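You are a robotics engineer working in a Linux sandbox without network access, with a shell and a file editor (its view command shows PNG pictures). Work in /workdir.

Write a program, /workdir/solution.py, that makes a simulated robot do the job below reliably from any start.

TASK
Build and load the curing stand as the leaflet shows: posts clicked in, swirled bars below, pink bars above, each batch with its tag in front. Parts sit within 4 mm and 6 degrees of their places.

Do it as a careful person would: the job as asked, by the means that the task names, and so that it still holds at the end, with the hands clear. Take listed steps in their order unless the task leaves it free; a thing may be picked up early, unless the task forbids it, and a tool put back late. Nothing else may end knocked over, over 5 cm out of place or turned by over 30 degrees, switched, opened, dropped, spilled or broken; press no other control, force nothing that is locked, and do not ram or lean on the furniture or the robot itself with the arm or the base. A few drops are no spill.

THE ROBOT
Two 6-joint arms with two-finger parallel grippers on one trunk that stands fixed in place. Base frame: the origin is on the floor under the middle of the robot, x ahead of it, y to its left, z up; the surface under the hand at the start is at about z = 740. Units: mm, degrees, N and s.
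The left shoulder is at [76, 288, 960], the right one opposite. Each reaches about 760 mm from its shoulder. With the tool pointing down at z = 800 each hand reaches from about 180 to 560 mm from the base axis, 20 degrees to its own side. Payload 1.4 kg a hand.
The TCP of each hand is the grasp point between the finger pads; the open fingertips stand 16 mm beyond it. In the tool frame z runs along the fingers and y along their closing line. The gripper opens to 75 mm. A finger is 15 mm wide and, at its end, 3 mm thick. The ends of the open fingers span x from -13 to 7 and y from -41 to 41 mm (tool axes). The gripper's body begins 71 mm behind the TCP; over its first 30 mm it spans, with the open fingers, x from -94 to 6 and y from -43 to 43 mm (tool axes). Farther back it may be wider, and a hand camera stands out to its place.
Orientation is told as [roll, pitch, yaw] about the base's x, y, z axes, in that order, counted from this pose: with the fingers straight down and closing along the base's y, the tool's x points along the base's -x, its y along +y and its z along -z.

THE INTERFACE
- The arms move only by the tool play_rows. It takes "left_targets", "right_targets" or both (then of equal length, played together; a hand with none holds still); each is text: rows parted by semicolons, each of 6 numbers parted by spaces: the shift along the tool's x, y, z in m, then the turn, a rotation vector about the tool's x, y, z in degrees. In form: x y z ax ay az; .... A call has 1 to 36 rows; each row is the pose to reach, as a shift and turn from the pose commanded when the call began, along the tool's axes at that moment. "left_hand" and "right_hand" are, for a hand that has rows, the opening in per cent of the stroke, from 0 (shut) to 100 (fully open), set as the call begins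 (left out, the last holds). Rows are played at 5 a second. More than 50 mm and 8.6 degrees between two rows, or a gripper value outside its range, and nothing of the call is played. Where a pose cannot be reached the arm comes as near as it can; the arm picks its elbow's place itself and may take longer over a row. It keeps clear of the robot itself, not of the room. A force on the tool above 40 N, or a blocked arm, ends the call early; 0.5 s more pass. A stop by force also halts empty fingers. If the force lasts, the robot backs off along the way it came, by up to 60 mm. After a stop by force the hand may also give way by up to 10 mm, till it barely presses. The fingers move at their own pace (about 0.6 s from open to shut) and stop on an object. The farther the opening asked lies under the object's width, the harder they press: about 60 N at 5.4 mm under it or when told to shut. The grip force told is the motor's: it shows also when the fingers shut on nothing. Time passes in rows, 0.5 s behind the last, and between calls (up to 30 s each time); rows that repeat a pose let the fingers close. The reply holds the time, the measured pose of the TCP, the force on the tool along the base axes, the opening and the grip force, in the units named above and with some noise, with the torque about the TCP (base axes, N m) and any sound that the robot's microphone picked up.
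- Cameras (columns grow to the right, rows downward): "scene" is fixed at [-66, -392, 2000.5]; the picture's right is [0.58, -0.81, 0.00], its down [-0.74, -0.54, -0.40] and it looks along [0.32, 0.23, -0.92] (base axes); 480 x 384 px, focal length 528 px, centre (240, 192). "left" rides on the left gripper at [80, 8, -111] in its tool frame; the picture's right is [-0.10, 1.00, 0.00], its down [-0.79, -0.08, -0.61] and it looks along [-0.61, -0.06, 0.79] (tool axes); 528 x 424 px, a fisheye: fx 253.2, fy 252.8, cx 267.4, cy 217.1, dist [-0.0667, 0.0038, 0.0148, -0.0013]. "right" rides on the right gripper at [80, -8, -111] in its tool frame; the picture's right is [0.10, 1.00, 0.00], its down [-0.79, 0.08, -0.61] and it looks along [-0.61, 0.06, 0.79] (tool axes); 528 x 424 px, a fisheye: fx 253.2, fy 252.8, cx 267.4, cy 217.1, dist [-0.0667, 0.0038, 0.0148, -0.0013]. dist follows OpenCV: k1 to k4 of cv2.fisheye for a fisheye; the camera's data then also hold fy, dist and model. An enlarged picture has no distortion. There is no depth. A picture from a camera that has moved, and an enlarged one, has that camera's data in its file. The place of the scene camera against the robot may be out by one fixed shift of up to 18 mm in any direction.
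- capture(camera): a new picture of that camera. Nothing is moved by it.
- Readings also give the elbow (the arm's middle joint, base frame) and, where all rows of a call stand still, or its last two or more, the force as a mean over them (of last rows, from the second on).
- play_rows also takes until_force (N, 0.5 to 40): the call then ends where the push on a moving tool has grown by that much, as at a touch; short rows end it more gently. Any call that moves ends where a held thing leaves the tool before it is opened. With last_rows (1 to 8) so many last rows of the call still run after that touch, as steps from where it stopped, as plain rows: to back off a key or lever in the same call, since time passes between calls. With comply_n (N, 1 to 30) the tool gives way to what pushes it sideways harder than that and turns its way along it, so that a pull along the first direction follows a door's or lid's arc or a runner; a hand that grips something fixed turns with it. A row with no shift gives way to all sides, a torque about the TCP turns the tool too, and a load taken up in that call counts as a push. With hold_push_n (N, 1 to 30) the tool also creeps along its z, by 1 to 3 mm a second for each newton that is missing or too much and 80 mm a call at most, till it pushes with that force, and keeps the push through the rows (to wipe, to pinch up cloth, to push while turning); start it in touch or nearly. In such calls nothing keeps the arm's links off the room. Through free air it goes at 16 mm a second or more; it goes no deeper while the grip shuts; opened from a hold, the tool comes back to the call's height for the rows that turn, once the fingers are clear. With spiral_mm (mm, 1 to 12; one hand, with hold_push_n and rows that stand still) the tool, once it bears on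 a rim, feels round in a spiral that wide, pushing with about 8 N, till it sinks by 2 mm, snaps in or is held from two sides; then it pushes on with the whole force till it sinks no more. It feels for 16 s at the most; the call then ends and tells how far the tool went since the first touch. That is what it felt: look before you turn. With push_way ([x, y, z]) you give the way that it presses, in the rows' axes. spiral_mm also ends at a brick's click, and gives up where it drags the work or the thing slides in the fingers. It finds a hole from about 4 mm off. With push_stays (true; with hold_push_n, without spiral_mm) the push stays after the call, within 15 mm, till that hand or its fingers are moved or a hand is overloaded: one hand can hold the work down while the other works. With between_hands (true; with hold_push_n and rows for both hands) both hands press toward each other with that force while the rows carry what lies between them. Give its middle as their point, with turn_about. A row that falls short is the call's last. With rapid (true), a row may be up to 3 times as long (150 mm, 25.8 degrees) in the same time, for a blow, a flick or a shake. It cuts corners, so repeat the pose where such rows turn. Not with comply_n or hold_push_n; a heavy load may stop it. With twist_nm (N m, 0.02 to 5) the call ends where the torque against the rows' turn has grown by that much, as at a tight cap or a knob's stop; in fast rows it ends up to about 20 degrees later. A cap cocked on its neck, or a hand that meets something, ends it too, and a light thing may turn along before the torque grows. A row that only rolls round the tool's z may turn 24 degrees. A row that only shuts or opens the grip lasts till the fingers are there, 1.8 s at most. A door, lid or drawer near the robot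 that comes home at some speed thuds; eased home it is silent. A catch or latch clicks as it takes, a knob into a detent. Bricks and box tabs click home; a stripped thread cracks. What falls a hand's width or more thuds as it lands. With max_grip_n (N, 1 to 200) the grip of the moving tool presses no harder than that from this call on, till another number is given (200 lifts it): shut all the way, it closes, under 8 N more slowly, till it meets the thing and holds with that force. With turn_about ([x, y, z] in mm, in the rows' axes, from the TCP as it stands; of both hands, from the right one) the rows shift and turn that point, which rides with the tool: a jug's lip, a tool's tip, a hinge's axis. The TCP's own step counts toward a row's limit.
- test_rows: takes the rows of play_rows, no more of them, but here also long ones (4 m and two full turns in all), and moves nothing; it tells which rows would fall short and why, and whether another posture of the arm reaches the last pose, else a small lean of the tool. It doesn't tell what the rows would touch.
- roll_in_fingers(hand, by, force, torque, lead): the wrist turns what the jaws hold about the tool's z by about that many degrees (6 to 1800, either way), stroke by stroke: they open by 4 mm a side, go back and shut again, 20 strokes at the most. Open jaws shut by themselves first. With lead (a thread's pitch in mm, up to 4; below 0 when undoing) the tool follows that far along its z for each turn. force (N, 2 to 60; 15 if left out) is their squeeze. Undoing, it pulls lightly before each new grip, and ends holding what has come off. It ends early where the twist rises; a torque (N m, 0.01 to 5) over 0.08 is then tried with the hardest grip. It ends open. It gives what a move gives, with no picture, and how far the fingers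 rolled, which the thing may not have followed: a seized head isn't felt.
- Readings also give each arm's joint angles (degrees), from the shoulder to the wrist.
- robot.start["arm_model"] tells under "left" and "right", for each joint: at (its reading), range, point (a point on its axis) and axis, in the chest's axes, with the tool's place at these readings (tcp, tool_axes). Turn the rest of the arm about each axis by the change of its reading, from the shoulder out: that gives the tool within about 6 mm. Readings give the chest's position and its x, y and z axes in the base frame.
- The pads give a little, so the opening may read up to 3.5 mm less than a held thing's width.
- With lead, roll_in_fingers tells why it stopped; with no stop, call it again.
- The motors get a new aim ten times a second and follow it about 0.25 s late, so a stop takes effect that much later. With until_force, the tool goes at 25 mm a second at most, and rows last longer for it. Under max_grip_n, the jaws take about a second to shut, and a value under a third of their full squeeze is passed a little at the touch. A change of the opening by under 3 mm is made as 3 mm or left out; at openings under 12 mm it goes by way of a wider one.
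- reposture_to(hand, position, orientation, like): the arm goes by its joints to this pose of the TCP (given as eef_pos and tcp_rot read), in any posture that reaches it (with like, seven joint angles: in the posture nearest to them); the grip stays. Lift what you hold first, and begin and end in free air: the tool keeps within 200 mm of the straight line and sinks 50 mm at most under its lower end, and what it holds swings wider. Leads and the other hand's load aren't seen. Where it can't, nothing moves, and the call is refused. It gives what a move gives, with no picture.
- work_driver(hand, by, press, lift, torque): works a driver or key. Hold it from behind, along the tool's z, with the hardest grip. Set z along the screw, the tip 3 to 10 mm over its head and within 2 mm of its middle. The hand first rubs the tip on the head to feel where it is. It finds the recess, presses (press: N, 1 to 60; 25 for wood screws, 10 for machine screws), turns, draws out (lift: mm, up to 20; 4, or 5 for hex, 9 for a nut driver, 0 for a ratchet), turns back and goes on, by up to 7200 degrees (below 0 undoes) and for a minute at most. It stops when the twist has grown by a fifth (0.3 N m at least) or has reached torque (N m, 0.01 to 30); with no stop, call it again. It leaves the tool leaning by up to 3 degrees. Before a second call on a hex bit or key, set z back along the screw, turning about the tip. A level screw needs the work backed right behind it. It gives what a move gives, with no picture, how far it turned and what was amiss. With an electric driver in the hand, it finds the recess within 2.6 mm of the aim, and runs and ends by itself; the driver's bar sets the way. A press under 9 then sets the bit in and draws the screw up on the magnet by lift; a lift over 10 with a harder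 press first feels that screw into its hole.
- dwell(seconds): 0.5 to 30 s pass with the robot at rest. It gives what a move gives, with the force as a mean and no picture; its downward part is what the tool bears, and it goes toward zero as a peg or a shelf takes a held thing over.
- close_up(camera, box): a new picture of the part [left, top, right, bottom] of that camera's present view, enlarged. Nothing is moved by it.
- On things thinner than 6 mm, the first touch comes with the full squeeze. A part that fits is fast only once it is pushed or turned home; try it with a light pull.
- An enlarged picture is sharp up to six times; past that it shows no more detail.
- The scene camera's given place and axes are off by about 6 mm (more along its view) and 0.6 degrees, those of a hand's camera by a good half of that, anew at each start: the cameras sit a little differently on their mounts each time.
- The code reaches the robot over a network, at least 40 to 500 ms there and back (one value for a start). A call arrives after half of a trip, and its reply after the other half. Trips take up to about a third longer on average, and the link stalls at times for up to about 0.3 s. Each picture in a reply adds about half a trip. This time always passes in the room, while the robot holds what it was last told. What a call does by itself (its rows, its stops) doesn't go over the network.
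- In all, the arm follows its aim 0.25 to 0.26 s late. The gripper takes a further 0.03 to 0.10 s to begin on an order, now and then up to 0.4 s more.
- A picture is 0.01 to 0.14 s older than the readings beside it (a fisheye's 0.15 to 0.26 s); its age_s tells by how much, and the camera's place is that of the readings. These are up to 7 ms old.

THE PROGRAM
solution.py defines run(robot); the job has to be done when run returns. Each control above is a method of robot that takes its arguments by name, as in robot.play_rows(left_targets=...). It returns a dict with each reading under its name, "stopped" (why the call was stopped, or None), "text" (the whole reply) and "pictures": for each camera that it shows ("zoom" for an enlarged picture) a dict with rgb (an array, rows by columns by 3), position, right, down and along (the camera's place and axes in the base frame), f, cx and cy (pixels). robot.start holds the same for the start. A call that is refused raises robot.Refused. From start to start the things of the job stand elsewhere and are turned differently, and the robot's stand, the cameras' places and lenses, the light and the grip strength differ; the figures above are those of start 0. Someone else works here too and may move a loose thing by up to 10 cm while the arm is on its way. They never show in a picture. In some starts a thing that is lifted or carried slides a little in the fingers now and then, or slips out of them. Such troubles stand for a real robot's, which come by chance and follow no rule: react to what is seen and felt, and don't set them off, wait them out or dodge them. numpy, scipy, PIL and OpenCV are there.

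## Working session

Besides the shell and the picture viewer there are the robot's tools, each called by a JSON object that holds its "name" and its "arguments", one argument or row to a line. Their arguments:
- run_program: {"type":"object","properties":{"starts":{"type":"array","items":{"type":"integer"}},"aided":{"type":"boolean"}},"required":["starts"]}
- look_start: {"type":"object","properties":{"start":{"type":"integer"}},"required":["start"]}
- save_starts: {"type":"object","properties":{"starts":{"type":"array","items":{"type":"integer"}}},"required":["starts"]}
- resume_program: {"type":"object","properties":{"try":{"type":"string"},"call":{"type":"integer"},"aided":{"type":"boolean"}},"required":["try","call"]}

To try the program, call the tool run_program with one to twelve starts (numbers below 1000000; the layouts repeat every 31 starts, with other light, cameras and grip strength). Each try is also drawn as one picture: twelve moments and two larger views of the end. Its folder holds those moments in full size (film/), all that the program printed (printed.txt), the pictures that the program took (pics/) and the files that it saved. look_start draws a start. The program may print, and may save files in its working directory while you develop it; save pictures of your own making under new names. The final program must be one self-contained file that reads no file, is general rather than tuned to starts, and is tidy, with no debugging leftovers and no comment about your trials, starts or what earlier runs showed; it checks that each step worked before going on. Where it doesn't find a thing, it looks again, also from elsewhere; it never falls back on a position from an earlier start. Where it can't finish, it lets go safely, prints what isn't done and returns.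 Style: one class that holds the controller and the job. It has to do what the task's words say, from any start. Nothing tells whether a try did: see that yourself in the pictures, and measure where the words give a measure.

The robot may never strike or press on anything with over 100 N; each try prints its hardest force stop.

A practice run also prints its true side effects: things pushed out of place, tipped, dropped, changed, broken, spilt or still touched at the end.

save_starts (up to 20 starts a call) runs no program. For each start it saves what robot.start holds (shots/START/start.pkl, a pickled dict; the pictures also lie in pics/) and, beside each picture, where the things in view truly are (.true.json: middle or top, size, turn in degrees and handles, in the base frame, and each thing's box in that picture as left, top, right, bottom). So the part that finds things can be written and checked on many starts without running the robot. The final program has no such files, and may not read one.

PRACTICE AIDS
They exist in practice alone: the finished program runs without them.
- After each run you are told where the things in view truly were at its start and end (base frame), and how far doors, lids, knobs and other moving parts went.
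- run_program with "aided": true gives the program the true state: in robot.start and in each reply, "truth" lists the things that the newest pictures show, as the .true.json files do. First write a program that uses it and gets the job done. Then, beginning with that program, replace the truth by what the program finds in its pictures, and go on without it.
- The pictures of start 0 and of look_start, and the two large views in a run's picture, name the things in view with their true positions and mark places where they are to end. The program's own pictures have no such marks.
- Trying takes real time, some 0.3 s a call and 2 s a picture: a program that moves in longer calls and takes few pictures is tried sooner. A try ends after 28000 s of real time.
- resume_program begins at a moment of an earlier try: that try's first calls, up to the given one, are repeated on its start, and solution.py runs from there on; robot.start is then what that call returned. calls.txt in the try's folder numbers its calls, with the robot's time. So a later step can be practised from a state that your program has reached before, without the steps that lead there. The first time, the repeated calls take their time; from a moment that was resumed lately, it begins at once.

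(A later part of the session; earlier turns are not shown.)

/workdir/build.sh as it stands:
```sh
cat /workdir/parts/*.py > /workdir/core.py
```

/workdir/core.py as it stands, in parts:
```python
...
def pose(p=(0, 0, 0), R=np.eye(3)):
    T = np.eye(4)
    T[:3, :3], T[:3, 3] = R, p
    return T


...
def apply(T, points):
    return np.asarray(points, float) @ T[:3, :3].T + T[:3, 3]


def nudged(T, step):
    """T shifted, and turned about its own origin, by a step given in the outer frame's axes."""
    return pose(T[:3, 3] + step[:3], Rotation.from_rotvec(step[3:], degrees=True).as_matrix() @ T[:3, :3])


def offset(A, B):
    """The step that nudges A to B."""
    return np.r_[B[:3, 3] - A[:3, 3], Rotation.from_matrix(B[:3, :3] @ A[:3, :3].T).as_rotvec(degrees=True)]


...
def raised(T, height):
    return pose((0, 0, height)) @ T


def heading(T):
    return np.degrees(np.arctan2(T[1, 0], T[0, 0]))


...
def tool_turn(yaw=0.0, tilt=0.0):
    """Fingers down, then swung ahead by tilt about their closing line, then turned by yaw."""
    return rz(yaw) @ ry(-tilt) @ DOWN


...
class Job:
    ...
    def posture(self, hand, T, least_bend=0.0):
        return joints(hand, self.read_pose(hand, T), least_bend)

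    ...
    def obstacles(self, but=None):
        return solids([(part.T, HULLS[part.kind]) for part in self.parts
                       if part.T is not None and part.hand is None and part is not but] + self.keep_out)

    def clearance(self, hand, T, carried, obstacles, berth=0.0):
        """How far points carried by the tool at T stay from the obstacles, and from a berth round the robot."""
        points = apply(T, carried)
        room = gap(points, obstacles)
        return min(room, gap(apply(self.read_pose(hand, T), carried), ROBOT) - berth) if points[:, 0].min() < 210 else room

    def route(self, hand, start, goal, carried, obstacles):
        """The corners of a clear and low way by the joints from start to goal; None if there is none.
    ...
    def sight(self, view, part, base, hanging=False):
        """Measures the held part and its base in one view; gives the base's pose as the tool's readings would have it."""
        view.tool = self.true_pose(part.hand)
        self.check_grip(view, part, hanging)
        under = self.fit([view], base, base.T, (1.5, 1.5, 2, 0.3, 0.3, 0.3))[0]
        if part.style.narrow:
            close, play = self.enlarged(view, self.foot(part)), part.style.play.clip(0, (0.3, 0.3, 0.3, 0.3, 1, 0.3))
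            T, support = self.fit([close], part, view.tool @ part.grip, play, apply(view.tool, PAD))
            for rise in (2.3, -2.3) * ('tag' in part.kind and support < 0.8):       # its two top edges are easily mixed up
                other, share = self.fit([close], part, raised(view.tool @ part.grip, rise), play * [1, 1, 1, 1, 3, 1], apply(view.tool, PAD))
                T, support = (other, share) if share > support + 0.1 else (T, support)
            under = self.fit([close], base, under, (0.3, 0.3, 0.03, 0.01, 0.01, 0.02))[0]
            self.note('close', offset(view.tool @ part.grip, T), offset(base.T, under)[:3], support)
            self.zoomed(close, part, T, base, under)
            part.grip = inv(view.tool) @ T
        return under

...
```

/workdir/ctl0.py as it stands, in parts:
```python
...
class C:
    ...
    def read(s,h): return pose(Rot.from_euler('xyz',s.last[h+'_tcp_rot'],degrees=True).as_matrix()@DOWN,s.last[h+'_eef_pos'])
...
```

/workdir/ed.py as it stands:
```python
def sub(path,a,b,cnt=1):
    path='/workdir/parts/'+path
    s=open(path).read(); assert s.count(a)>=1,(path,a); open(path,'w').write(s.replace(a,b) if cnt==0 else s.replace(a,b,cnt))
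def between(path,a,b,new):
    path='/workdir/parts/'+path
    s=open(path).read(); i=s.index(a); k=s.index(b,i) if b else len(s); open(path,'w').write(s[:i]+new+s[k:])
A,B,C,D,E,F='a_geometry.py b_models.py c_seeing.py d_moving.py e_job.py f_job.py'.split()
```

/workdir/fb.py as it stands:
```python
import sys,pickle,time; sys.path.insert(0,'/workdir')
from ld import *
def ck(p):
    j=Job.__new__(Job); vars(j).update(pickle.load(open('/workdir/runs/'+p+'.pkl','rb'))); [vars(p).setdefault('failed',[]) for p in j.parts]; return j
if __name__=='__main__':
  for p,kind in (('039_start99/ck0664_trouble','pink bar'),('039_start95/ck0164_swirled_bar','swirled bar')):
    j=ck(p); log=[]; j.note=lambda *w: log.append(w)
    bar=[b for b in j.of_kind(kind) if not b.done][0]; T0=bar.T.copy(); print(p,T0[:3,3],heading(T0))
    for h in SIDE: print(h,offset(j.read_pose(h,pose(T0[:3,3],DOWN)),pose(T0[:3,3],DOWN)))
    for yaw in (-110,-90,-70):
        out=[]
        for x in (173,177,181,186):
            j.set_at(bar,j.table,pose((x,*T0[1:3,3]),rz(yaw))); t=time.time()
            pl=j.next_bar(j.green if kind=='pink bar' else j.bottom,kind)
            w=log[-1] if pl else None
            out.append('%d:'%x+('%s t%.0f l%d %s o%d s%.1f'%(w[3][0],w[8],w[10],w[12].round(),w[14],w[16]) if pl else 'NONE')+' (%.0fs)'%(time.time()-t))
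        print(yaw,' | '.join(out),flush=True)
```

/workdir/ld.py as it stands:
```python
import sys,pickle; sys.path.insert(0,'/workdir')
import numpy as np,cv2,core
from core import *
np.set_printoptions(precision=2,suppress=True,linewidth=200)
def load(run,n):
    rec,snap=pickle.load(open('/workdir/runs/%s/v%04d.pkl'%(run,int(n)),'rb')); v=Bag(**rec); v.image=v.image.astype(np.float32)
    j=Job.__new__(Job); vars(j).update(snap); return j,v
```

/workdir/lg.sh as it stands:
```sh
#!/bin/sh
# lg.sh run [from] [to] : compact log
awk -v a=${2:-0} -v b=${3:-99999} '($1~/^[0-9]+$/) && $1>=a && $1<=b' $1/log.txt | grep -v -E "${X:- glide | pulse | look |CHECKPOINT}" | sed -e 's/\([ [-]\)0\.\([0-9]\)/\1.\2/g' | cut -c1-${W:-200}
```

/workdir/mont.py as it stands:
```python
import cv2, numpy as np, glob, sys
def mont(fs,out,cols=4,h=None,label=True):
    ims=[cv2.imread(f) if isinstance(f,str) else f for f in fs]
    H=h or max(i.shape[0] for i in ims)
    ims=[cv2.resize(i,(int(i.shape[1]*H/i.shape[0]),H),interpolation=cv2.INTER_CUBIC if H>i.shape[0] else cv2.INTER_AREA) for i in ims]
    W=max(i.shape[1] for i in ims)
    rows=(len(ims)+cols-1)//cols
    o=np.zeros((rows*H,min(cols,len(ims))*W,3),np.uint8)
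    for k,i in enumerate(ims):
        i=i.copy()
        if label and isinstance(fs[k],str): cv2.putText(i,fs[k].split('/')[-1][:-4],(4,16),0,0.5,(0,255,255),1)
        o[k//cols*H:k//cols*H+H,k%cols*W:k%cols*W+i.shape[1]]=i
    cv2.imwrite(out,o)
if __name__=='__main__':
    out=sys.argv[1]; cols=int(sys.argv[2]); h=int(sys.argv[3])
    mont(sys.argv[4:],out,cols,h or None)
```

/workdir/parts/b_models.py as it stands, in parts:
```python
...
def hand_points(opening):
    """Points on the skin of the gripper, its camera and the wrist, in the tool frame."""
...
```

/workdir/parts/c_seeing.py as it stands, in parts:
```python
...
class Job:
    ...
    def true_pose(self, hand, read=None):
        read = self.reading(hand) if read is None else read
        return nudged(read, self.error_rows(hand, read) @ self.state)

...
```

```bash
cd /workdir && cp -r parts parts_bak7 && python3 - <<'E'
from ed import *
sub(F,"""            for rise in (2.3, -2.3) * ('tag' in part.kind and support < 0.8):       # its two top edges are easily mixed up
""","""            for rise in (2.3, -2.3) if 'tag' in part.kind and support < 0.8 else ():    # its top edges are easily mixed up
""")
E
sh build.sh; ls runs | tail -14; sh lg.sh runs/044_start41 | tail -40; echo; X="pulse" sh lg.sh runs/044_start48 | tail -60
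```

```text
042_start19
043_start0
044_start16
044_start41
044_start42
044_start43
044_start44
044_start45
044_start46
044_start47
044_start48
044_start49
044_start50
044_start79
12 30 bar swirled bar .89 [311.4 212.5] -93.73
12 30 bar swirled bar .88 [204.6 215.4] 85.84
12 30 bar swirled bar .85 [512.0 215.6] 76.83
12 30 bar swirled bar .83 [387.7 165.7] 83.64
12 30 bar swirled bar .81 [443.1 181.6] -85.31
12 30 bar swirled bar .79 [261.1 196.4] -86.45
23 59 bar pink bar 1.00 [562.7 -308.9] -90.81
23 59 bar pink bar .97 [393.2 -309.3] 82.03
23 59 bar pink bar .97 [329.0 -329.8] -92.41
23 59 bar pink bar .96 [198.1 -305.6] 99.83
23 59 bar pink bar .95 [456.6 -357.6] -92.32
23 59 bar pink bar .90 [276.7 -355.3] -92.35
23 59 plan swirled bar 11 right turn 0 0 tilt 20.00 lean 7 at [.00 .00 13.0] open 41 spare 8
26 71 follow swirled bar 11 [-1.98 2.13 -.15 -.05 .27 1.20] .80
26 71 follow swirled bar 7 [-.15 -.10 .49 .16 .11 -.05] .95
31 78 trim right 4.2y* 1.3x 2.4y* 1.4y* 1.4x .8z [.01 -.83 2.52 .14 .16 -.23] st [.32 -.05 .10 -.13 -.06 -.02]
32 80 BLOCKED [9.3 .02 12.4 1.04 -1.01 -1.26]
34 84 trim right 1.4x 1.0x [1.44 -.14 .53 .39 .59 -.24] st [.32 -.05 .10 -.13 -.09 -.00]
40 92 trim right 3.2y* 3.2y* 2.2y* 2.0y* 2.0y* [1.25 1.72 2.14 .60 -.27 -.12] st [.32 .21 .00 .20 -.04 .13]
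40 92 at grasp [1.25 1.79 2.09 .62 -.27 -.11]
41 95 closed .00 10.60
43 98 TROUBLE the fingers have no good hold of the swirled bar
50 115 refound swirled bar .53 [-3.7 9.0 1.19 .96 2.86 -2.71]
52 124 refound swirled bar .39 [-.48 6.6 6.9 -6.2 .04 -5.1]
59 149 bar swirled bar .93 [389.6 168.8] 83.11
59 149 bar swirled bar .93 [313.2 215.1] -93.77
59 149 bar swirled bar .90 [513.3 218.7] 77.49
59 149 bar swirled bar .89 [445.3 184.6] -85.60
59 149 bar swirled bar .83 [263.2 199.0] -86.46
71 169 GIVEUP a swirled bar was not found

199 347 closed 27.80 26.20
200 351 glide left [.40 -.95 .01 -.09 -.53 .07] q [-7.1 12.6 140.5 47.4 17.6 106.0] [.17 .44 -.38 .34 .06 -.20] [1.00 1.00 1.00 -1.00 1.00 -1.00]
200 351 drawn 30 27.80
202 354 glide left [.23 -.47 .68 -.06 -.78 -.02] q [-6.9 5.2 136.3 59.5 17.4 105.7] [.13 .83 -.37 .34 -.07 -.10] [1.00 -1.00 -1.00 1.00 .00 -1.00]
202 354 TROUBLE the fingers have no good hold of the swirled bar
202 354 CHECKPOINT trouble
203 356 glide left [-.64 .03 .51 .02 -.37 -.15] q [-7.0 -1.47 130.8 71.0 17.4 105.8] [.09 .53 -.29 .11 -.08 .13] [.00 -1.00 -1.00 1.00 .00 .00]
204 363 glide left [-.26 -.14 -.73 -.02 -.64 .23] q [-4.1 1.54 118.0 69.6 2.62 -.26] [-.06 .54 -.58 .57 .02 -.16] [1.00 1.00 -1.00 -1.00 -1.00 -1.00]
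205 363 look left [240.1 286.7 927.3] jump [-.22 -.48 .57 .47 -.00 .04] b1.00 g1.00
206 368 glide left [1.21 -.70 1.53 -.13 -.30 .08] q [8.3 -18.0 131.4 65.8 2.31 -57.7] [.09 .09 .28 -.13 .21 -.12] [1.00 -1.00 1.00 -1.00 -1.00 -1.00]
207 368 look left [213.6 358.6 931.3] jump [-.39 .08 -.18 -.19 .25 -.09] b1.00 g1.00
209 377 glide left [-.21 .08 -.78 .24 .11 .14] q [-15.3 -15.7 129.7 64.9 2.43 56.0] [.09 -.14 -.07 .01 -.17 -.23] [-1.00 1.00 1.00 -1.00 1.00 1.00]
210 377 look left [212.0 219.7 928.7] jump [-.63 .42 -.49 .06 -.01 .18] b1.00 g1.00 r0.91
210 377 refound swirled bar .90 [-5.8 -6.5 .38 .97 -1.67 .33]
210 377 plan swirled bar 8 left turn 0 0 tilt .00 lean -7 at [.00 .00 13.0] open 41 spare 8
210 377 CHECKPOINT swirled_bar
213 399 glide left [-.44 .25 -.26 -.18 .22 .04] q [-18.3 -7.2 148.2 43.0 .91 -62.7] [-.32 -.07 -.03 -.08 .21 .29] [-1.00 1.00 1.00 -1.00 -1.00 1.00]
214 399 look left [206.5 289.8 831.0] jump [.47 2.22 -.31 .26 .22 .05] b0.99 g1.00 r0.97
214 399 follow swirled bar 8 [-.33 -1.06 -.68 -.05 .56 -.66] .81
215 401 trim left 2.5y* .7x [-.97 -.17 -.18 .18 .19 -.35] st [-.03 -.03 -.40 -.17 .10 -.26]
216 403 glide left [-.38 1.82 .86 .74 -.19 -.12] q [-19.5 2.38 152.8 29.3 .61 -62.6] [.20 .38 -.14 -.26 -.79 -.19] [.00 1.00 1.00 -1.00 .00 .00]
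217 404 trim left 1.8y .6x [-.55 -.45 .74 .44 -.17 -.67] st [-.03 -.03 -.40 -.11 .06 -.26]
217 404 at grasp [-.60 -.33 .68 .44 -.17 -.68]
218 407 closed .00 14.30
220 411 glide left [-.47 .43 2.12 .23 -.11 -.37] q [-19.2 -6.9 148.0 43.1 .49 -62.6] [.22 .52 .12 -.59 -.21 .14] [1.00 -1.00 -1.00 1.00 -1.00 -1.00]
220 411 TROUBLE the fingers have no good hold of the swirled bar
220 411 CHECKPOINT trouble
221 413 glide left [-1.38 .50 1.51 -.09 -.12 -.10] q [-19.4 -13.9 141.1 57.0 .75 -62.7] [.01 .74 -.13 -.49 .05 .10] [.00 -1.00 -1.00 1.00 .00 .00]
222 419 glide left [-.12 .12 -.05 .12 -.25 -.08] q [-7.4 .10 119.3 69.3 2.10 -.35] [.01 .20 -.22 .13 -.10 .05] [1.00 1.00 -1.00 -1.00 1.00 1.00]
223 419 look left [233.9 275.6 928.4] jump [-.04 -2.62 .88 -.35 -.44 -.30] b1.00 g1.00
224 423 glide left [.65 -.54 .95 .17 -.57 .15] q [5.5 -20.1 132.7 66.5 2.54 -57.9] [.21 .41 .04 .13 -.06 -.32] [1.00 -1.00 1.00 -1.00 1.00 -1.00]
225 423 look left [207.2 351.0 930.8] jump [.04 -.08 -.11 -.11 .27 .09] b0.99 g1.00
227 433 glide left [-.07 -1.65 .38 -.35 .32 -.11] q [-18.5 -16.1 130.0 65.1 2.54 56.0] [.10 -.38 .36 -.18 .44 .09] [-1.00 1.00 1.00 -1.00 -1.00 1.00]
228 433 look left [205.8 211.0 930.2] jump [-.69 1.06 -.25 .41 .01 .19] b1.00 g1.00 r0.75
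228 433 refound swirled bar .58 [-4.4 2.35 -.96 3.2 -1.98 -1.80]
229 445 glide left [-.34 .93 .03 .23 -.17 .09] q [-5.1 -.24 116.4 62.6 2.20 -2.62] [.03 .26 -.28 .14 -.30 -.12] [1.00 1.00 -1.00 -1.00 1.00 -1.00]
230 445 look left [275.5 281.3 930.9] jump [-.69 -1.15 .70 -.21 .03 -.12] b1.00 g1.00
230 445 refound swirled bar .71 [42.8 -101.1 15.7 2.19 -4.1 84.9]
231 462 glide left [.00 .04 -.42 -.06 .24 -.08] q [-11.8 45.1 56.4 76.9 2.50 -68.6] [.01 -.30 .40 -.34 .10 .10] [-1.00 -1.00 1.00 -1.00 .00 -1.00]
232 462 look left [499.8 250.5 913.9] jump [1.32 3.5 -.72 .17 .24 .15] b1.00 g0.98 r1.00
233 466 glide left [-.15 .57 .98 -.10 -.08 -.04] q [-19.2 21.2 94.1 63.0 2.42 -61.3] [-.10 .15 -.05 .01 .12 .17] [-1.00 -1.00 1.00 -1.00 .00 1.00]
234 466 look left [393.0 225.3 915.3] jump [.56 -.95 -.69 .01 -.10 -.01] b0.99 g1.00 r1.00
235 468 glide left [-.46 -.76 .06 -.24 -.22 -.04] q [-28.3 -2.25 121.7 59.2 2.40 -52.3] [.13 .25 -.23 .24 .10 -.05] [-1.00 -1.00 1.00 -1.00 .00 1.00]
236 468 look left [271.6 224.8 914.8] jump [-.46 -.16 -.51 .09 .22 .04] b1.00 g1.00 r1.00
237 472 glide left [-2.11 .31 .79 .21 .58 .11] q [-5.3 -2.32 121.6 59.1 2.28 -75.3] [.01 -.12 .12 -.71 -.12 -.16] [1.00 1.00 -1.00 1.00 .00 -1.00]
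238 472 look left [300.5 319.6 916.9] jump [.20 -1.44 1.08 -.23 -.38 -.03] b1.00 g1.00
239 475 glide left [1.22 .72 .52 -.01 -.43 .14] q [-3.3 23.4 91.0 64.2 2.47 -77.2] [-.09 .17 -.11 .37 -.03 -.03] [1.00 1.00 1.00 -1.00 .00 -1.00]
240 475 look left [423.5 321.7 916.4] jump [-.15 .17 .97 -.18 -.07 -.12] b1.00 g1.00
241 479 glide left [1.13 .84 -1.43 .16 -.22 .01] q [-1.85 44.5 57.5 76.4 2.64 -78.6] [-.05 -.09 -.21 .53 -.26 -.05] [1.00 1.00 1.00 -1.00 1.00 -1.00]
242 479 look left [508.9 328.0 914.4] jump [.10 -.18 .86 -.03 -.12 .02] b0.99 g0.95 r1.00
243 486 glide left [-.04 .20 .78 -.33 .04 -.05] q [-12.9 31.1 69.7 77.9 2.61 -67.5] [-.11 .00 .21 -.20 .31 .20] [-1.00 -1.00 1.00 -1.00 -1.00 1.00]
244 486 look left [447.0 253.4 958.9] jump [-.08 1.66 -1.91 .47 .31 .07] b1.00 g1.00 r1.00
245 489 glide left [.27 -1.30 -.38 -.03 .00 -.17] q [-27.0 30.0 70.9 77.4 2.27 -53.5] [.13 -.21 .34 -.12 -.03 -.01] [-1.00 -1.00 1.00 -1.00 .00 1.00]
246 489 look left [410.5 158.7 958.9] jump [.52 -.45 -.72 -.07 .07 .02] b1.00 g1.00 r1.00
247 492 glide left [.82 -.27 1.11 .08 -.07 .16] q [-41.5 11.3 96.6 70.6 2.40 -39.0] [.04 -.11 .36 -.17 -.10 -.14] [-1.00 -1.00 1.00 -1.00 1.00 1.00]
248 492 look left [292.5 129.9 960.1] jump [-.37 -.71 -1.05 -.02 .11 -.00] b1.00 g1.00 r1.00
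248 492 GIVEUP a swirled bar was not found
249 500 glide left [.10 1.39 .38 .09 -.46 -.02] q [23.0 8.2 97.7 72.6 2.22 -23.5] [-.26 .28 -.15 .43 .12 .27] [1.00 -1.00 1.00 -1.00 -1.00 1.00]
250 502 glide right [1.00 -.71 -.48 .18 -.25 -.16] q [-21.6 8.2 97.5 69.6 .01 23.9] [.25 -.18 .10 .24 -.19 .05] [1.00 1.00 -1.00 .00 -1.00 -1.00]
250 502 CHECKPOINT end
```

```bash
cd /workdir && ls runs/044_start48/ | grep -E "^o02" | tr '\n' ' '; python3 mont.py v/m.jpg 2 640 runs/044_start48/o0214.jpg runs/044_start48/o0223.jpg runs/044_start41/o0026.jpg runs/044_start41/o0046.jpg; ls runs/044_start41 | grep ^o | tr '\n' ' '; X="pulse" sh lg.sh runs/044_start41 24 45
```

```text
o0205.jpg o0207.jpg o0210.jpg o0214.jpg o0223.jpg o0225.jpg o0228.jpg o0230.jpg o0232.jpg o0234.jpg o0236.jpg o0238.jpg o0240.jpg o0242.jpg o0244.jpg o0246.jpg o0248.jpg o0002.jpg o0004.jpg o0006.jpg o0008.jpg o0010.jpg o0012.jpg o0015.jpg o0017.jpg o0019.jpg o0021.jpg o0023.jpg o0026.jpg o0046.jpg o0048.jpg o0050.jpg o0052.jpg o0055.jpg o0057.jpg o0059.jpg o0061.jpg o0063.jpg o0065.jpg o0067.jpg o0069.jpg o0071.jpg 25 71 glide right [-.65 -1.65 -1.76 -.79 .05 .18] q [70.6 60.8 47.5 52.7 12.8 12.6] [-.04 -.52 .70 -.95 .21 -.15] [1.00 1.00 1.00 -1.00 1.00 -1.00]
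26 71 look right [207.7 205.6 821.4] jump [1.75 -3.6 -5.7 -1.07 -.68 -.16] s0.99
26 71 follow swirled bar 11 [-1.98 2.13 -.15 -.05 .27 1.20] .80
26 71 follow swirled bar 7 [-.15 -.10 .49 .16 .11 -.05] .95
31 78 trim right 4.2y* 1.3x 2.4y* 1.4y* 1.4x .8z [.01 -.83 2.52 .14 .16 -.23] st [.32 -.05 .10 -.13 -.06 -.02]
32 80 glide right [9.2 .25 12.1 .77 -1.11 -1.07] q [70.7 62.8 52.0 45.4 14.4 13.1] [.66 1.35 .10 -.34 .83 .12] [.00 1.00 1.00 -1.00 .00 .00]
32 80 BLOCKED [9.3 .02 12.4 1.04 -1.01 -1.26]
33 82 glide right [2.14 .46 1.13 .32 -.15 -.15] q [71.1 60.7 46.5 53.2 14.2 13.0] [.16 .23 -.25 .42 -.00 -.09] [1.00 -1.00 -1.00 1.00 1.00 .00]
34 84 trim right 1.4x 1.0x [1.44 -.14 .53 .39 .59 -.24] st [.32 -.05 .10 -.13 -.09 -.00]
35 86 glide right [-1.47 -3.3 1.70 -.88 .26 -.06] q [70.7 62.7 52.1 45.1 14.9 12.9] [-.00 .12 .32 -1.37 .08 .10] [.00 1.00 1.00 -1.00 .00 .00]
40 92 trim right 3.2y* 3.2y* 2.2y* 2.0y* 2.0y* [1.25 1.72 2.14 .60 -.27 -.12] st [.32 .21 .00 .20 -.04 .13]
40 92 at grasp [1.25 1.79 2.09 .62 -.27 -.11]
41 95 closed .00 10.60
43 98 glide right [-.69 -.03 -1.48 -.06 .18 .17] q [70.7 61.1 45.9 53.6 14.3 13.3] [-.05 -.12 -.12 .11 -.21 -.08] [1.00 -1.00 -1.00 1.00 1.00 .00]
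43 98 TROUBLE the fingers have no good hold of the swirled bar
43 98 CHECKPOINT trouble
44 100 glide right [1.12 -1.30 -1.25 -.38 .04 -.06] q [70.8 61.5 35.5 64.0 14.5 13.4] [.17 -.50 .73 -.60 .09 -.09] [.00 1.00 -1.00 1.00 .00 .00]
45 105 glide right [.89 -.90 -2.73 -.72 .20 -.02] q [73.5 15.9 112.9 9.9 2.47 .54] [.11 -.51 .42 -.73 -.03 -.06] [1.00 -1.00 1.00 -1.00 -1.00 -1.00]
```

View /workdir/v/m.jpg

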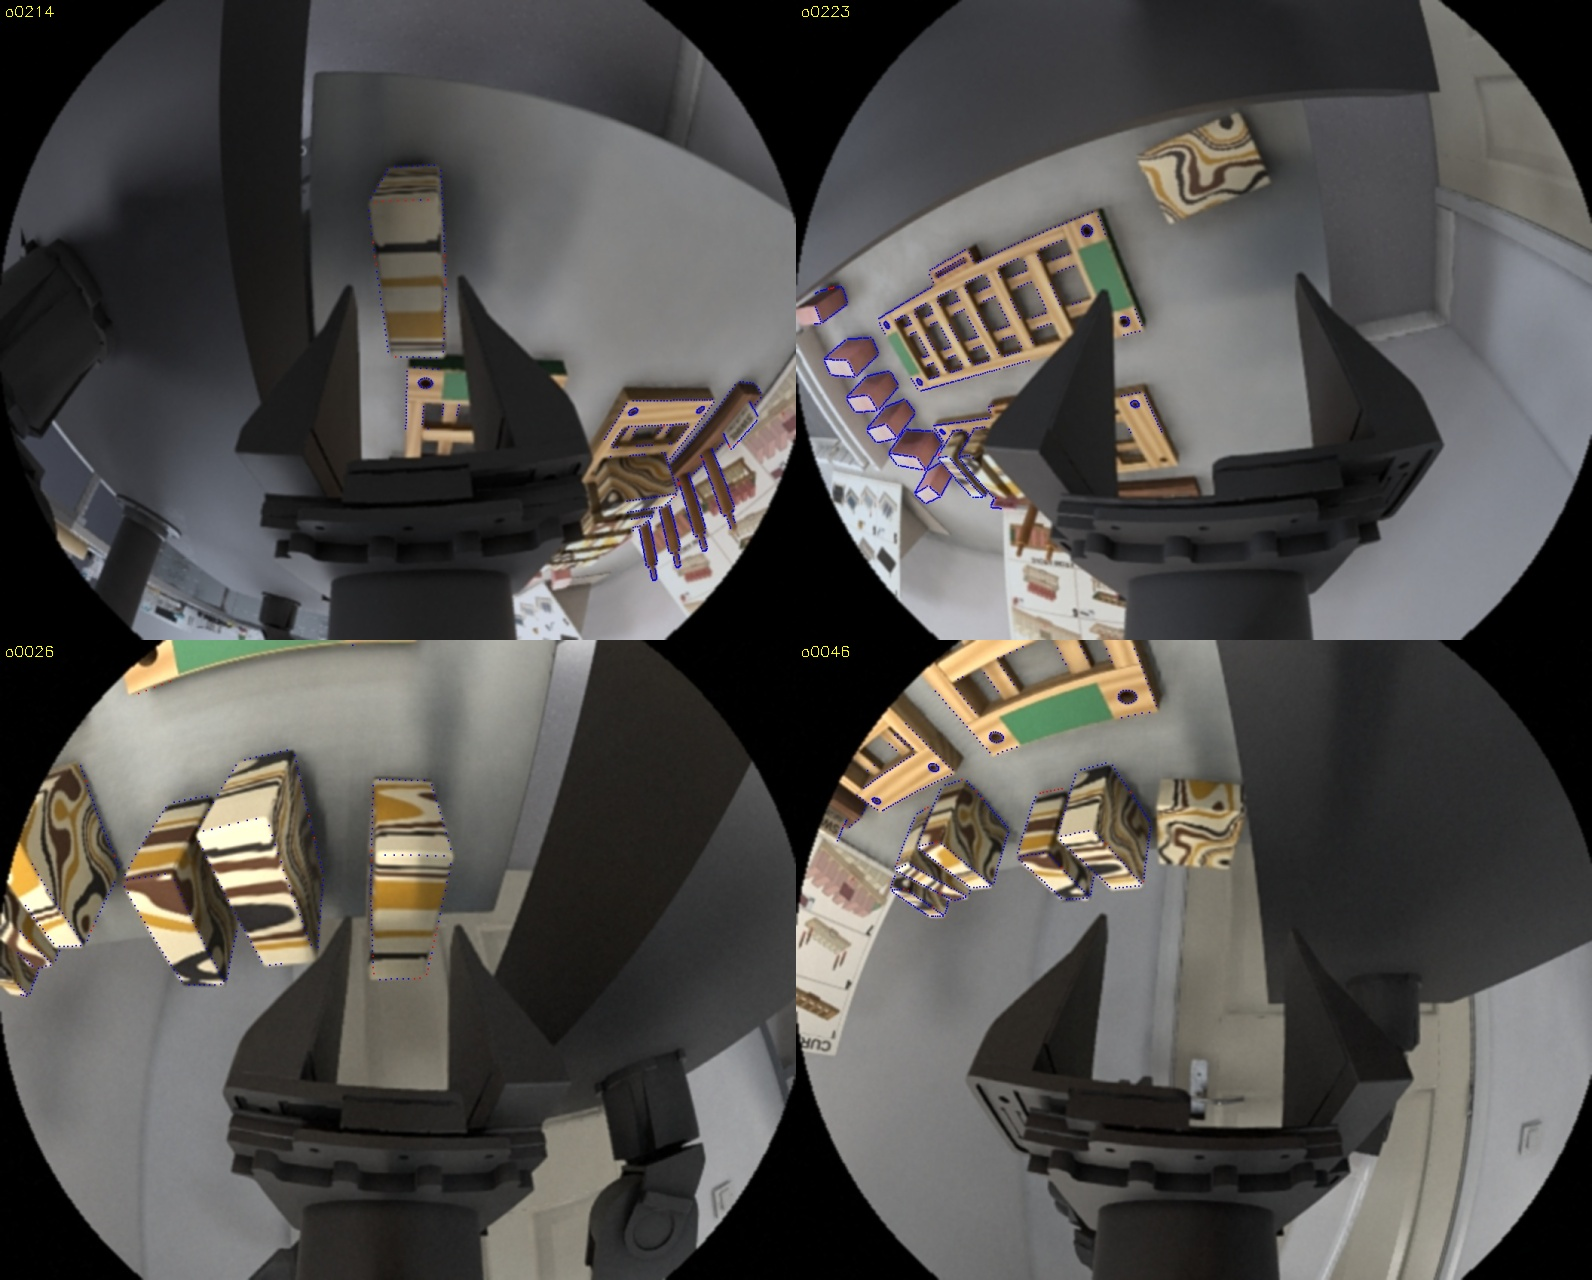

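```bash
cd /workdir && ls runs/044_start48 | grep -v -E "^(o|v|z|ck)[0-9]"; ls runs/044_start48/film; sed -n 212,222p runs/044_start48/calls.txt | cut -c1-900; cat runs/044_start48/printed.txt | tail; X="^$" sh lg.sh runs/044_start48 186 203
```

```text
calls.txt
film
film.png
log.txt
pics
printed.txt
solution.py
00_0s.png
01_29s.png
02_57s.png
03_80s.png
04_105s.png
05_140s.png
06_180s.png
07_225s.png
08_279s.png
09_327s.png
10_409s.png
11_502s.png
212 396.4 s play_rows
213 399.4 s play_rows
214 399.5 s capture
215 400.9 s play_rows
216 403.0 s play_rows
217 404.2 s play_rows
218 407.4 s play_rows
219 408.7 s play_rows
220 410.7 s play_rows
221 412.9 s play_rows
222 418.8 s play_rows
Stopped because a swirled bar was not found. Not in place: swirled bar (1), swirl tag (1), post (4), green shelf (1), pink bar (6), rose tag (1).
186 318 look left [444.8 80.1 809.2] jump [-.16 -.33 .05 -.05 -.05 -.02] b0.98 r0.98
186 318 grip swirled bar [-.01 -.01 .01 -.01 .01 .00] .96
186 318 miss [.54 .34 -.72 .27 -.18 -.18]
188 321 grip swirled bar [.05 .03 -.05 .02 -.02 -.03] .97
188 321 in [-1.47 .78 -8.3 .33 1.13 .15] seen [-1.22 .25 -7.5 .26 1.09 .15] [-8.5 4.8 -.40]
189 322 glide left [-.69 -.60 3.5 -.04 .12 -.24] q [-28.2 47.5 78.9 43.7 7.1 29.7] [.13 .20 .34 -.66 .09 .13] [-1.00 -1.00 1.00 -1.00 1.00 -1.00]
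189 322 down [-.71 -.63 1.53 -.04 .12 -.24] [8.7 -3.8 -1.00]
190 324 glide left [1.38 .72 6.0 -.12 -.18 .14] q [-28.2 48.0 79.3 42.9 7.1 29.7] [-.17 .58 .50 -.89 -.01 .03] [1.00 1.00 1.00 -1.00 1.00 1.00]
190 324 down [1.47 .64 -1.01 -.12 -.18 .14] [-1.50 .80 4.5]
191 324 grip swirled bar [.00 .02 .01 .01 -.03 -.03] .97
191 324 seen [1.38 -.55 .72 -.21 -.21 -.11]
193 328 glide left [-.14 .17 -.25 -.00 .10 -.00] q [-28.0 44.0 75.2 49.8 7.0 29.7] [.02 -.07 .07 -.09 .03 .08] [.00 -1.00 -1.00 1.00 .00 .00]
194 328 look left [446.3 80.3 834.4] jump [-.17 -.77 -.50 -.00 .04 -.15] b0.97 g1.00 r1.00
194 328 result swirled bar [.57 -.63 .20 .13 -.03 -.09] .95
194 328 plan swirled bar 8 left turn 180 0 tilt 20.00 lean 17 at [.00 .00 22.0] open 41 spare 2
194 328 CHECKPOINT swirled_bar
195 341 glide left [2.96 -.82 -.84 -.23 -.01 -.10] q [-7.8 -1.13 142.7 59.8 16.1 106.4] [-.05 -.73 .52 .31 .18 .24] [1.00 -1.00 1.00 1.00 1.00 1.00]
196 341 look left [191.8 280.4 837.6] jump [.84 -.36 1.13 -.68 .18 .15] s0.95
196 341 follow swirled bar 8 [.48 1.61 -.08 .29 -.01 -.08] .98
197 343   pulse [-.25 -.45 .60 .00 1.00 .48] [-.60 -1.40 .90 .00 1.20 .90]
197 343 trim left 1.9y* .4z [.48 -.41 1.26 .15 -.80 -.01] st [.07 .03 -.40 -.17 .04 -.18]
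198 345 glide left [.15 -.13 -.30 -.02 .37 .05] q [-8.4 6.8 147.6 46.4 17.1 107.3] [-.12 -.48 .31 -.21 .01 .07] [.00 1.00 1.00 -1.00 .00 .00]
198 345 trim left .6x [.62 -.55 -.23 .14 -.43 .04] st [.07 .03 -.40 -.17 .04 -.18]
198 345 at grasp [.57 -.52 -.26 .14 -.42 .04]
199 347 closed 27.80 26.20
200 351 glide left [.40 -.95 .01 -.09 -.53 .07] q [-7.1 12.6 140.5 47.4 17.6 106.0] [.17 .44 -.38 .34 .06 -.20] [1.00 1.00 1.00 -1.00 1.00 -1.00]
200 351 drawn 30 27.80
202 354 glide left [.23 -.47 .68 -.06 -.78 -.02] q [-6.9 5.2 136.3 59.5 17.4 105.7] [.13 .83 -.37 .34 -.07 -.10] [1.00 -1.00 -1.00 1.00 .00 -1.00]
202 354 TROUBLE the fingers have no good hold of the swirled bar
202 354 CHECKPOINT trouble
203 356 glide left [-.64 .03 .51 .02 -.37 -.15] q [-7.0 -1.47 130.8 71.0 17.4 105.8] [.09 .53 -.29 .11 -.08 .13] [.00 -1.00 -1.00 1.00 .00 .00]
```

```bash
cd /workdir && python3 - <<'E'
from fb import *
j,v=load('044_start48',214)
b=j.parts[8]; print(b.T[:3,3],heading(b.T), b.T[:3,:3])
print(v.tool, v.read[:3,3], v.opening)
print('rel',offset(np.eye(4),inv(b.T)@v.tool))
j2=ck('044_start48/ck0220_trouble'); print(j2.task.opening, j2.task.taking, j2.reply['text'])
j,v=load('044_start48',223)
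b=j.parts[8]
for z in (754,):
    # flat pose search by brute force
    best=[]
    for x in range(200,290,10):
        for y in range(250,330,10):
            for yaw in (-100,-85):
                T,s=j.fit([v],b,pose((x,y,z),rz(yaw)@rx(90)),[4,.1,4,.1,4,.1]); best.append((s,T[:3,3],heading(T)))
    best.sort(key=lambda t:-t[0]); print(best[:3])
print(j.green.T[:3,3],heading(j.green.T))
E
python3 -c "
from PIL import Image
im=Image.open('/workdir/runs/044_start48/film/10_409s.png'); print(im.size)"
```

```text
[206.54 281.55 769.81] -81.16853184914872 [[ 0.15  0.99 -0.02]
 [-0.99  0.15 -0.02]
 [-0.02  0.02  1.  ]]
[[ -0.17   0.98  -0.1  206.49]
 [  0.99   0.17   0.   289.8 ]
 [  0.02  -0.1   -1.   831.03]
 [  0.     0.     0.     1.  ]] [216.  292.4 831.4] 40.8
rel [  -9.26    2.58   61.02    1.17 -179.6    10.78]
41 [[-1.    0.    0.   -5.  ]
 [ 0.    0.99 -0.12  0.73]
 [ 0.   -0.12 -0.99 18.96]
 [ 0.    0.    0.    1.  ]] t: 410.7
left_eef_pos: [215.3, 289.1, 833.3]
left_tcp_rot: [-3.4, 2.6, -82.2]
left_wrist_force: [-0.4, -2.8, -3.7]
left_wrist_torque: [0.08, -0.06, 0.04]
left_opening: 41.4
left_grip_force: 0.0
left_joint angles: [19.4, -7.4, 0.0, 147.9, 43.7, 90.7, -62.7]
left_elbow: [47.0, 304.9, 1221.9]
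right_eef_pos: [316.3, -423.0, 969.8]
right_tcp_rot: [-1.2, -4.4, 2.4]
right_wrist_force: [1.5, -0.1, -0.3]
right_wrist_torque: [-0.01, 0.02, -0.02]
right_opening: 36.8
right_grip_force: 0.0
right_joint angles: [-22.4, 7.1, 0.0, 98.8, 69.6, 89.2, -24.7]
right_elbow: [108.9, -320.2, 1221.8]
left joints allow a turn about the tool's z of: [50.0, -70.0]
chest position: [-0.2, 0.1, 960.0]
chest axes: [[1.0, 0.0, 0.0], [0.0, 1.0, 0.0], [0.0, 0.0, 1.0]]
[(np.float64(0.9808421020154601), array([194.94, 284.36, 754.  ]), np.float64(-79.08191001877383)), (np.float64(0.980822491645813), array([194.95, 284.32, 754.  ]), np.float64(-79.09818544420582)), (np.float64(0.9807589575096414), array([194.93, 284.41, 754.  ]), np.float64(-79.03163619327948))]
[275.05  27.13 740.03] 3.528911178915811
(640, 400)
```

View /workdir/runs/044_start48/film/10_409s.png

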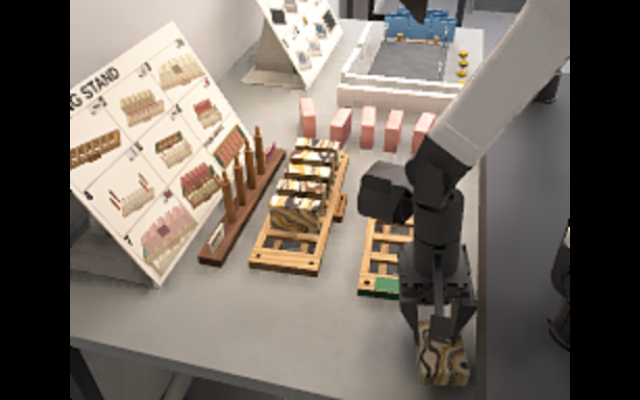

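```bash
cd /workdir && grep -n "plan swirl tag" runs/042_start15/log.txt runs/044_start46/log.txt | cut -c1-200; n=$(grep "plan swirl tag" runs/044_start46/log.txt | head -1 | cut -d' ' -f1); X="pulse|CHECK" sh lg.sh runs/044_start46 $n $((n+45)) | cut -c1-190; ls runs/044_start46/ck*tag*; grep -h "plan swirl tag" runs/039*/log.txt runs/042*/log.txt | cut -d' ' -f3- | cut -c1-120
```

```text
runs/042_start15/log.txt:337:224 388 plan swirl tag 19 left turn 0 0 tilt 30.00 lean -3 at [0.00 0.00 13.0] open 58 spare 2
runs/042_start15/log.txt:345:227 397 plan swirl tag 19 left turn 0 0 tilt 30.00 lean -3 at [0.00 0.00 13.0] open 58 spare 2
runs/042_start15/log.txt:359:234 415 plan swirl tag 19 left turn 0 0 tilt 30.00 lean -3 at [0.00 0.00 13.0] open 58 spare 2
runs/042_start15/log.txt:376:242 437 plan swirl tag 19 left turn 0 0 tilt 30.00 lean -3 at [0.00 0.00 13.0] open 58 spare 2
runs/042_start15/log.txt:381:245 447 plan swirl tag 19 left turn 0 0 tilt 35.00 lean -6 at [0.00 0.00 13.0] open 66 spare 0.50
runs/044_start46/log.txt:290:185 382 plan swirl tag 19 left turn 0 0 tilt 30.00 lean -3 at [0.00 0.00 13.0] open 58 spare 2
runs/044_start46/log.txt:298:188 392 plan swirl tag 19 left turn 0 0 tilt 30.00 lean -3 at [0.00 0.00 13.0] open 58 spare 2
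runs/044_start46/log.txt:305:192 399 plan swirl tag 19 left turn 0 0 tilt 35.00 lean -6 at [0.00 0.00 13.0] open 63 spare 0.50
runs/044_start46/log.txt:311:196 407 plan swirl tag 19 left turn 0 0 tilt 40.00 lean -9 at [0.00 0.00 13.0] open 63 spare 0.50
185 382 look left [476.6 27.6 833.6] jump [-.70 -.40 -.19 .05 .10 -.08] b0.99 g1.00
185 382 result swirled bar [-.03 -1.53 .67 .45 -.21 -.20] .97
185 382 plan swirl tag 19 left turn 0 0 tilt 30.00 lean -3 at [.00 .00 13.0] open 58 spare 2
186 390 STOP stopped in row 25 (left hand): the arm was blocked; the commanded pose is now the measured one [] 57.60
186 390 glide left [1.63 -1.76 4.1 -.33 -.36 -.01] q [-22.5 72.8 29.6 54.0 4.4 16.1] [.07 -.43 1.76 -.81 .18 -.10] [1.00 1.00 -1.00 1.00 1.00 -1.00]
186 390 TROUBLE the left hand was stopped: stopped in row 25 (left hand): the arm was blocked; the commanded pose is now the measured one
187 392 glide left [-3.3 1.41 -5.6 .37 .97 -.08] q [-22.6 73.1 28.0 54.7 4.2 16.2] [.02 -.79 .64 -.89 .04 .01] [.00 .00 .00 .00 .00 .00]
188 392 look left [599.8 44.3 812.6] jump [-.42 -1.21 .61 .07 .18 -.80] p0.99
188 392 plan swirl tag 19 left turn 0 0 tilt 30.00 lean -3 at [.00 .00 13.0] open 58 spare 2
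189 397 glide left [-11.6 6.4 -23.5 1.73 4.0 .27] q [-22.5 72.4 30.5 53.3 4.7 16.7] [-.09 -4.2 4.0 -4.2 -.16 -.19] [1.00 1.00 -1.00 1.00 1.00 1.00]
190 397 look left [591.8 52.3 788.9] jump [.54 -.02 .08 -.02 -.01 .15] 
192 399 look left [593.3 55.6 786.4] jump [2.29 2.86 -.41 .02 -.19 -.24] b0.45
192 399 follow swirl tag 19 [4.0 -1.72 .36 .24 1.72 -.18] .79
192 399 follow swirl tag 19 [10.6 -2.22 1.00 .34 3.6 .20] .95
192 399 plan swirl tag 19 left turn 0 0 tilt 35.00 lean -6 at [.00 .00 13.0] open 63 spare .50
193 405 glide left [-7.2 3.0 -13.2 .81 2.38 -.33] q [-21.9 74.0 27.7 52.5 2.55 18.2] [-.09 -1.91 1.50 -1.98 .25 .27] [1.00 1.00 -1.00 1.00 -1.00 1.00]
194 405 look left [606.9 45.8 800.6] jump [-.00 -.56 .14 -.02 .02 .14] 
196 407 look left [608.3 45.3 799.9] jump [-.00 -.09 .02 -.00 .00 .02] 
196 407 follow swirl tag 19 [2.25 -1.77 -.14 .13 .73 .28] .67
196 407 follow swirl tag 19 [6.5 -2.44 1.95 -.24 2.17 2.88] .88
196 407 plan swirl tag 19 left turn 0 0 tilt 40.00 lean -9 at [.00 .00 13.0] open 63 spare .50
197 412 glide left [-5.1 2.68 -2.35 .29 .49 -.25] q [-21.5 68.9 38.9 42.9 2.47 22.2] [-.01 1.63 -3.6 1.47 -.03 .26] [1.00 1.00 1.00 -1.00 1.00 1.00]
198 412 look left [612.0 41.5 813.4] jump [-3.8 -1.76 -.15 -.38 .12 .09] r0.98
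198 412 follow swirl tag 19 [-.07 -.75 .14 .02 .54 .11] .30
198 412 follow swirl tag 19 [9.9 6.8 -1.33 -.36 -.51 -1.62] .36
198 412 TROUBLE the swirl tag is not where it was
199 415 glide left [3.0 -1.49 -5.0 -.32 -.53 .01] q [-21.4 66.9 32.9 51.4 2.39 21.8] [-.05 -.15 -1.04 1.84 .09 -.06] [.00 1.00 -1.00 1.00 .00 .00]
200 420 glide left [-2.19 .26 .12 -.23 -.27 -.01] q [-32.9 49.5 42.5 64.1 -1.56 -.91] [.09 1.51 -2.71 1.57 .04 -.11] [-1.00 -1.00 1.00 1.00 -1.00 -1.00]
201 420 look left [497.3 -20.2 952.8] jump [2.51 -.44 -.06 .39 -.18 .57] b0.98 g1.00 r1.00
201 420 TROUBLE no arm reaches
202 423 glide left [.81 -.19 1.00 .16 -.10 .08] q [-33.0 48.0 45.2 62.5 -1.57 -.81] [-.01 -.38 1.03 -.53 -.17 -.01] [.00 .00 .00 .00 .00 .00]
203 423 look left [497.5 -20.6 953.7] jump [-.55 -.12 -.08 -.10 .11 -.11] b0.98 g1.00 r1.00
203 423 TROUBLE no arm reaches
204 426 glide left [1.61 -1.09 2.79 -.27 -.42 -.00] q [-33.0 48.4 44.3 63.0 -1.36 -.77] [-.05 -.19 .89 -.29 .04 .03] [.00 .00 .00 .00 .00 .00]
205 426 look left [498.8 -21.7 956.6] jump [-.21 .01 -.06 -.02 .04 -.04] b0.98 g1.00 r1.00
205 426 TROUBLE no arm reaches
206 430 glide left [.81 -.99 1.89 -.16 -.25 -.00] q [-33.0 48.6 43.5 63.2 -1.36 -.77] [.05 -.14 .61 -.15 .04 .03] [.00 .00 .00 .00 .00 .00]
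207 430 look left [499.7 -22.6 958.6] jump [.12 .14 .00 -.01 -.02 -.01] b0.98 g1.00 r1.00
207 430 TROUBLE no arm reaches
208 433 glide left [1.91 -1.29 3.5 -.33 -.50 -.00] q [-33.1 48.7 42.9 63.3 -1.35 -.73] [.01 -.21 1.00 -.18 .05 .07] [.00 .00 .00 .00 .00 .00]
209 433 look left [501.3 -24.0 962.2] jump [-.09 -.01 -.10 .00 .02 -.02] b0.98 g1.00 r1.00
209 433 TROUBLE no arm reaches
210 437 glide left [.81 -.69 1.59 -.16 -.25 -.00] q [-33.1 48.9 41.9 63.5 -1.35 -.72] [.00 .10 .17 .05 .05 .08] [.00 .00 .00 .00 .00 .00]
211 437 look left [502.0 -24.7 963.9] jump [-.04 -.01 -.01 .00 -.00 -.02] b0.98 g1.00 r1.00
211 437 TROUBLE no arm reaches
211 437 GIVEUP no arm reaches
212 444 glide left [2.04 -3.2 2.08 -.69 -1.38 -.16] q [25.1 9.6 97.4 79.8 -1.74 -23.1] [.14 .74 -.11 .35 1.16 .18] [1.00 -1.00 1.00 1.00 -1.00 -1.00]
213 446 glide right [1.96 -1.92 -2.90 -.07 -.28 -.21] q [-19.7 8.0 98.4 72.0 -.24 22.8] [.28 -.39 -.29 .84 -.04 -.08] [1.00 1.00 -1.00 -1.00 .00 .00]
runs/044_start46/ck0185_swirl_tag.pkl
runs/044_start46/ck0188_swirl_tag.pkl
plan swirl tag 19 left turn 0 0 tilt 20.00 lean -6 at [0.00 0.00 13.0] open 63 spare 8
plan swirl tag 19 left turn 0 0 tilt 20.00 lean -6 at [0.00 0.00 13.0] open 63 spare 8
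plan swirl tag 19 left turn 0 0 tilt 40.00 lean -3 at [0.00 0.00 13.0] open 58 spare 4
plan swirl tag 19 left turn 0 0 tilt 25.00 lean -6 at [0.00 0.00 13.0] open 60 spare 8
plan swirl tag 19 left turn 0 0 tilt 20.00 lean -6 at [0.00 0.00 13.0] open 60 spare 8
plan swirl tag 19 right turn 0 0 tilt 20.00 lean -3 at [0.00 0.00 13.0] open 58 spare 2
plan swirl tag 19 left turn 0 0 tilt 20.00 lean -6 at [0.00 0.00 13.0] open 63 spare 8
plan swirl tag 19 left turn 0 0 tilt 25.00 lean -6 at [0.00 0.00 13.0] open 60 spare 8
plan swirl tag 19 left turn 0 0 tilt 20.00 lean -6 at [0.00 0.00 13.0] open 63 spare 8
plan swirl tag 19 left turn 0 0 tilt 20.00 lean -6 at [0.00 0.00 13.0] open 63 spare 8
plan swirl tag 19 left turn 0 0 tilt 20.00 lean -6 at [0.00 0.00 13.0] open 63 spare 8
plan swirl tag 19 left turn 0 0 tilt 20.00 lean -6 at [0.00 0.00 13.0] open 63 spare 8
plan swirl tag 19 left turn 0 0 tilt 20.00 lean -6 at [0.00 0.00 13.0] open 63 spare 8
plan swirl tag 19 left turn 0 0 tilt 20.00 lean -6 at [0.00 0.00 13.0] open 60 spare 8
plan swirl tag 19 left turn 0 0 tilt 20.00 lean -6 at [0.00 0.00 13.0] open 63 spare 8
plan swirl tag 19 left turn 0 0 tilt 20.00 lean -6 at [0.00 0.00 13.0] open 63 spare 8
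plan swirl tag 19 left turn 0 0 tilt 20.00 lean -6 at [0.00 0.00 13.0] open 63 spare 8
plan swirl tag 19 left turn 0 0 tilt 30.00 lean -3 at [0.00 0.00 13.0] open 58 spare 2
plan swirl tag 19 left turn 0 0 tilt 30.00 lean -3 at [0.00 0.00 13.0] open 58 spare 2
plan swirl tag 19 left turn 0 0 tilt 30.00 lean -3 at [0.00 0.00 13.0] open 58 spare 2
plan swirl tag 19 left turn 0 0 tilt 30.00 lean -3 at [0.00 0.00 13.0] open 58 spare 2
plan swirl tag 19 left turn 0 0 tilt 35.00 lean -6 at [0.00 0.00 13.0] open 66 spare 0.50
plan swirl tag 19 left turn 0 0 tilt 20.00 lean -6 at [0.00 0.00 13.0] open 63 spare 8
plan swirl tag 19 left turn 0 0 tilt 20.00 lean -6 at [0.00 0.00 13.0] open 60 spare 8
plan swirl tag 19 left turn 0 0 tilt 20.00 lean -6 at [0.00 0.00 13.0] open 63 spare 8
plan swirl tag 19 left turn 0 0 tilt 20.00 lean -6 at [0.00 0.00 13.0] open 60 spare 8
plan swirl tag 19 left turn 0 0 tilt 20.00 lean -6 at [0.00 0.00 13.0] open 63 spare 8
plan swirl tag 19 left turn 0 0 tilt 25.00 lean -6 at [0.00 0.00 13.0] open 60 spare 5
```

```bash
cd /workdir && cat > t20.py <<'E'
from fb import *
j=ck('044_start46/ck0185_swirl_tag'); p=j.task; h=p.hand
goal=raised(p.part.T@p.taking,p.part.style.clear); pts=hand_points(p.opening); ob=j.obstacles()
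print('tag',p.part.T[:3,3],heading(p.part.T),'bottom',j.bottom.T[:3,3],heading(j.bottom.T))
cs=j.route(h,j.true_pose(h),goal,pts,ob)
for T in [j.true_pose(h)]+cs+[p.part.T@p.taking]: print(T[:3,3],j.posture(h,T),'clear %.1f'%j.clearance(h,T,pts,p.others))
print(j.aim_doubt[h].diagonal()**.5)
for tilt in (20,25,30,35,40,45,50):
  for lean in (0,-3,-6,-9,-12):
    R=tool_turn(0,tilt); g=pose(np.array([0,0,13])-R@PAD,R); pad=apply(g,PAD)
    L=nudged(pose(pad),np.r_[0,0,0,lean*np.cross(g[:3,1],[0,0,1])])@pose(-pad); T=p.part.T@L@g
    print('%d/%d J3 %.0f c %.1f'%(tilt,lean,j.posture(h,T)[2],j.clearance(h,T,hand_points(58),p.others)),end=' | ')
  print()
E
python3 t20.py; python3 mont.py v/m.jpg 2 560 runs/044_start46/o0188.jpg runs/044_start46/o0192.jpg
```

```text
tag [609.13  44.73 763.99] -7.56290574255537 bottom [476.87 -90.51 739.9 ] -2.920082469507011
[476.64  27.56 833.63] [-28.98  62.81  41.79  72.61   2.45  27.35] clear 9.4
[476.64  27.56 833.63] [-28.86  44.11  78.19  39.92   2.06  27.41] clear 10.4
[593.02  50.04 831.76] [-22.53  66.56  37.77  51.99   4.37  16.11] clear 13.7
[601.89  45.83 813.69] [-22.53  72.77  29.56  53.99   4.38  16.1 ] clear 6.5
[601.89  45.83 779.69] [-22.53  73.54  35.79  46.97   4.38  16.1 ] clear 2.2
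[1.16 1.29 1.33 0.23 0.25 0.26]
20/0 J3 14 c -1.0 | 20/-3 J3 14 c 2.1 | 20/-6 J3 14 c 3.1 | 20/-9 J3 14 c 1.6 | 20/-12 J3 14 c 0.1 | 
25/0 J3 14 c -1.0 | 25/-3 J3 14 c 2.3 | 25/-6 J3 14 c 2.7 | 25/-9 J3 14 c 1.2 | 25/-12 J3 15 c -0.3 | 
30/0 J3 31 c -1.0 | 30/-3 J3 36 c 2.2 | 30/-6 J3 40 c 2.4 | 30/-9 J3 43 c 0.8 | 30/-12 J3 46 c -0.7 | 
35/0 J3 50 c -2.3 | 35/-3 J3 53 c -1.1 | 35/-6 J3 55 c 0.1 | 35/-9 J3 57 c 0.6 | 35/-12 J3 59 c -0.9 | 
40/0 J3 62 c -4.8 | 40/-3 J3 64 c -3.6 | 40/-6 J3 65 c -2.4 | 40/-9 J3 67 c -1.4 | 40/-12 J3 69 c -1.0 | 
45/0 J3 71 c -5.4 | 45/-3 J3 72 c -4.3 | 45/-6 J3 74 c -3.7 | 45/-9 J3 75 c -3.4 | 45/-12 J3 77 c -3.0 | 
50/0 J3 78 c -5.8 | 50/-3 J3 80 c -5.0 | 50/-6 J3 81 c -5.0 | 50/-9 J3 82 c -5.4 | 50/-12 J3 83 c -5.7 | 
```

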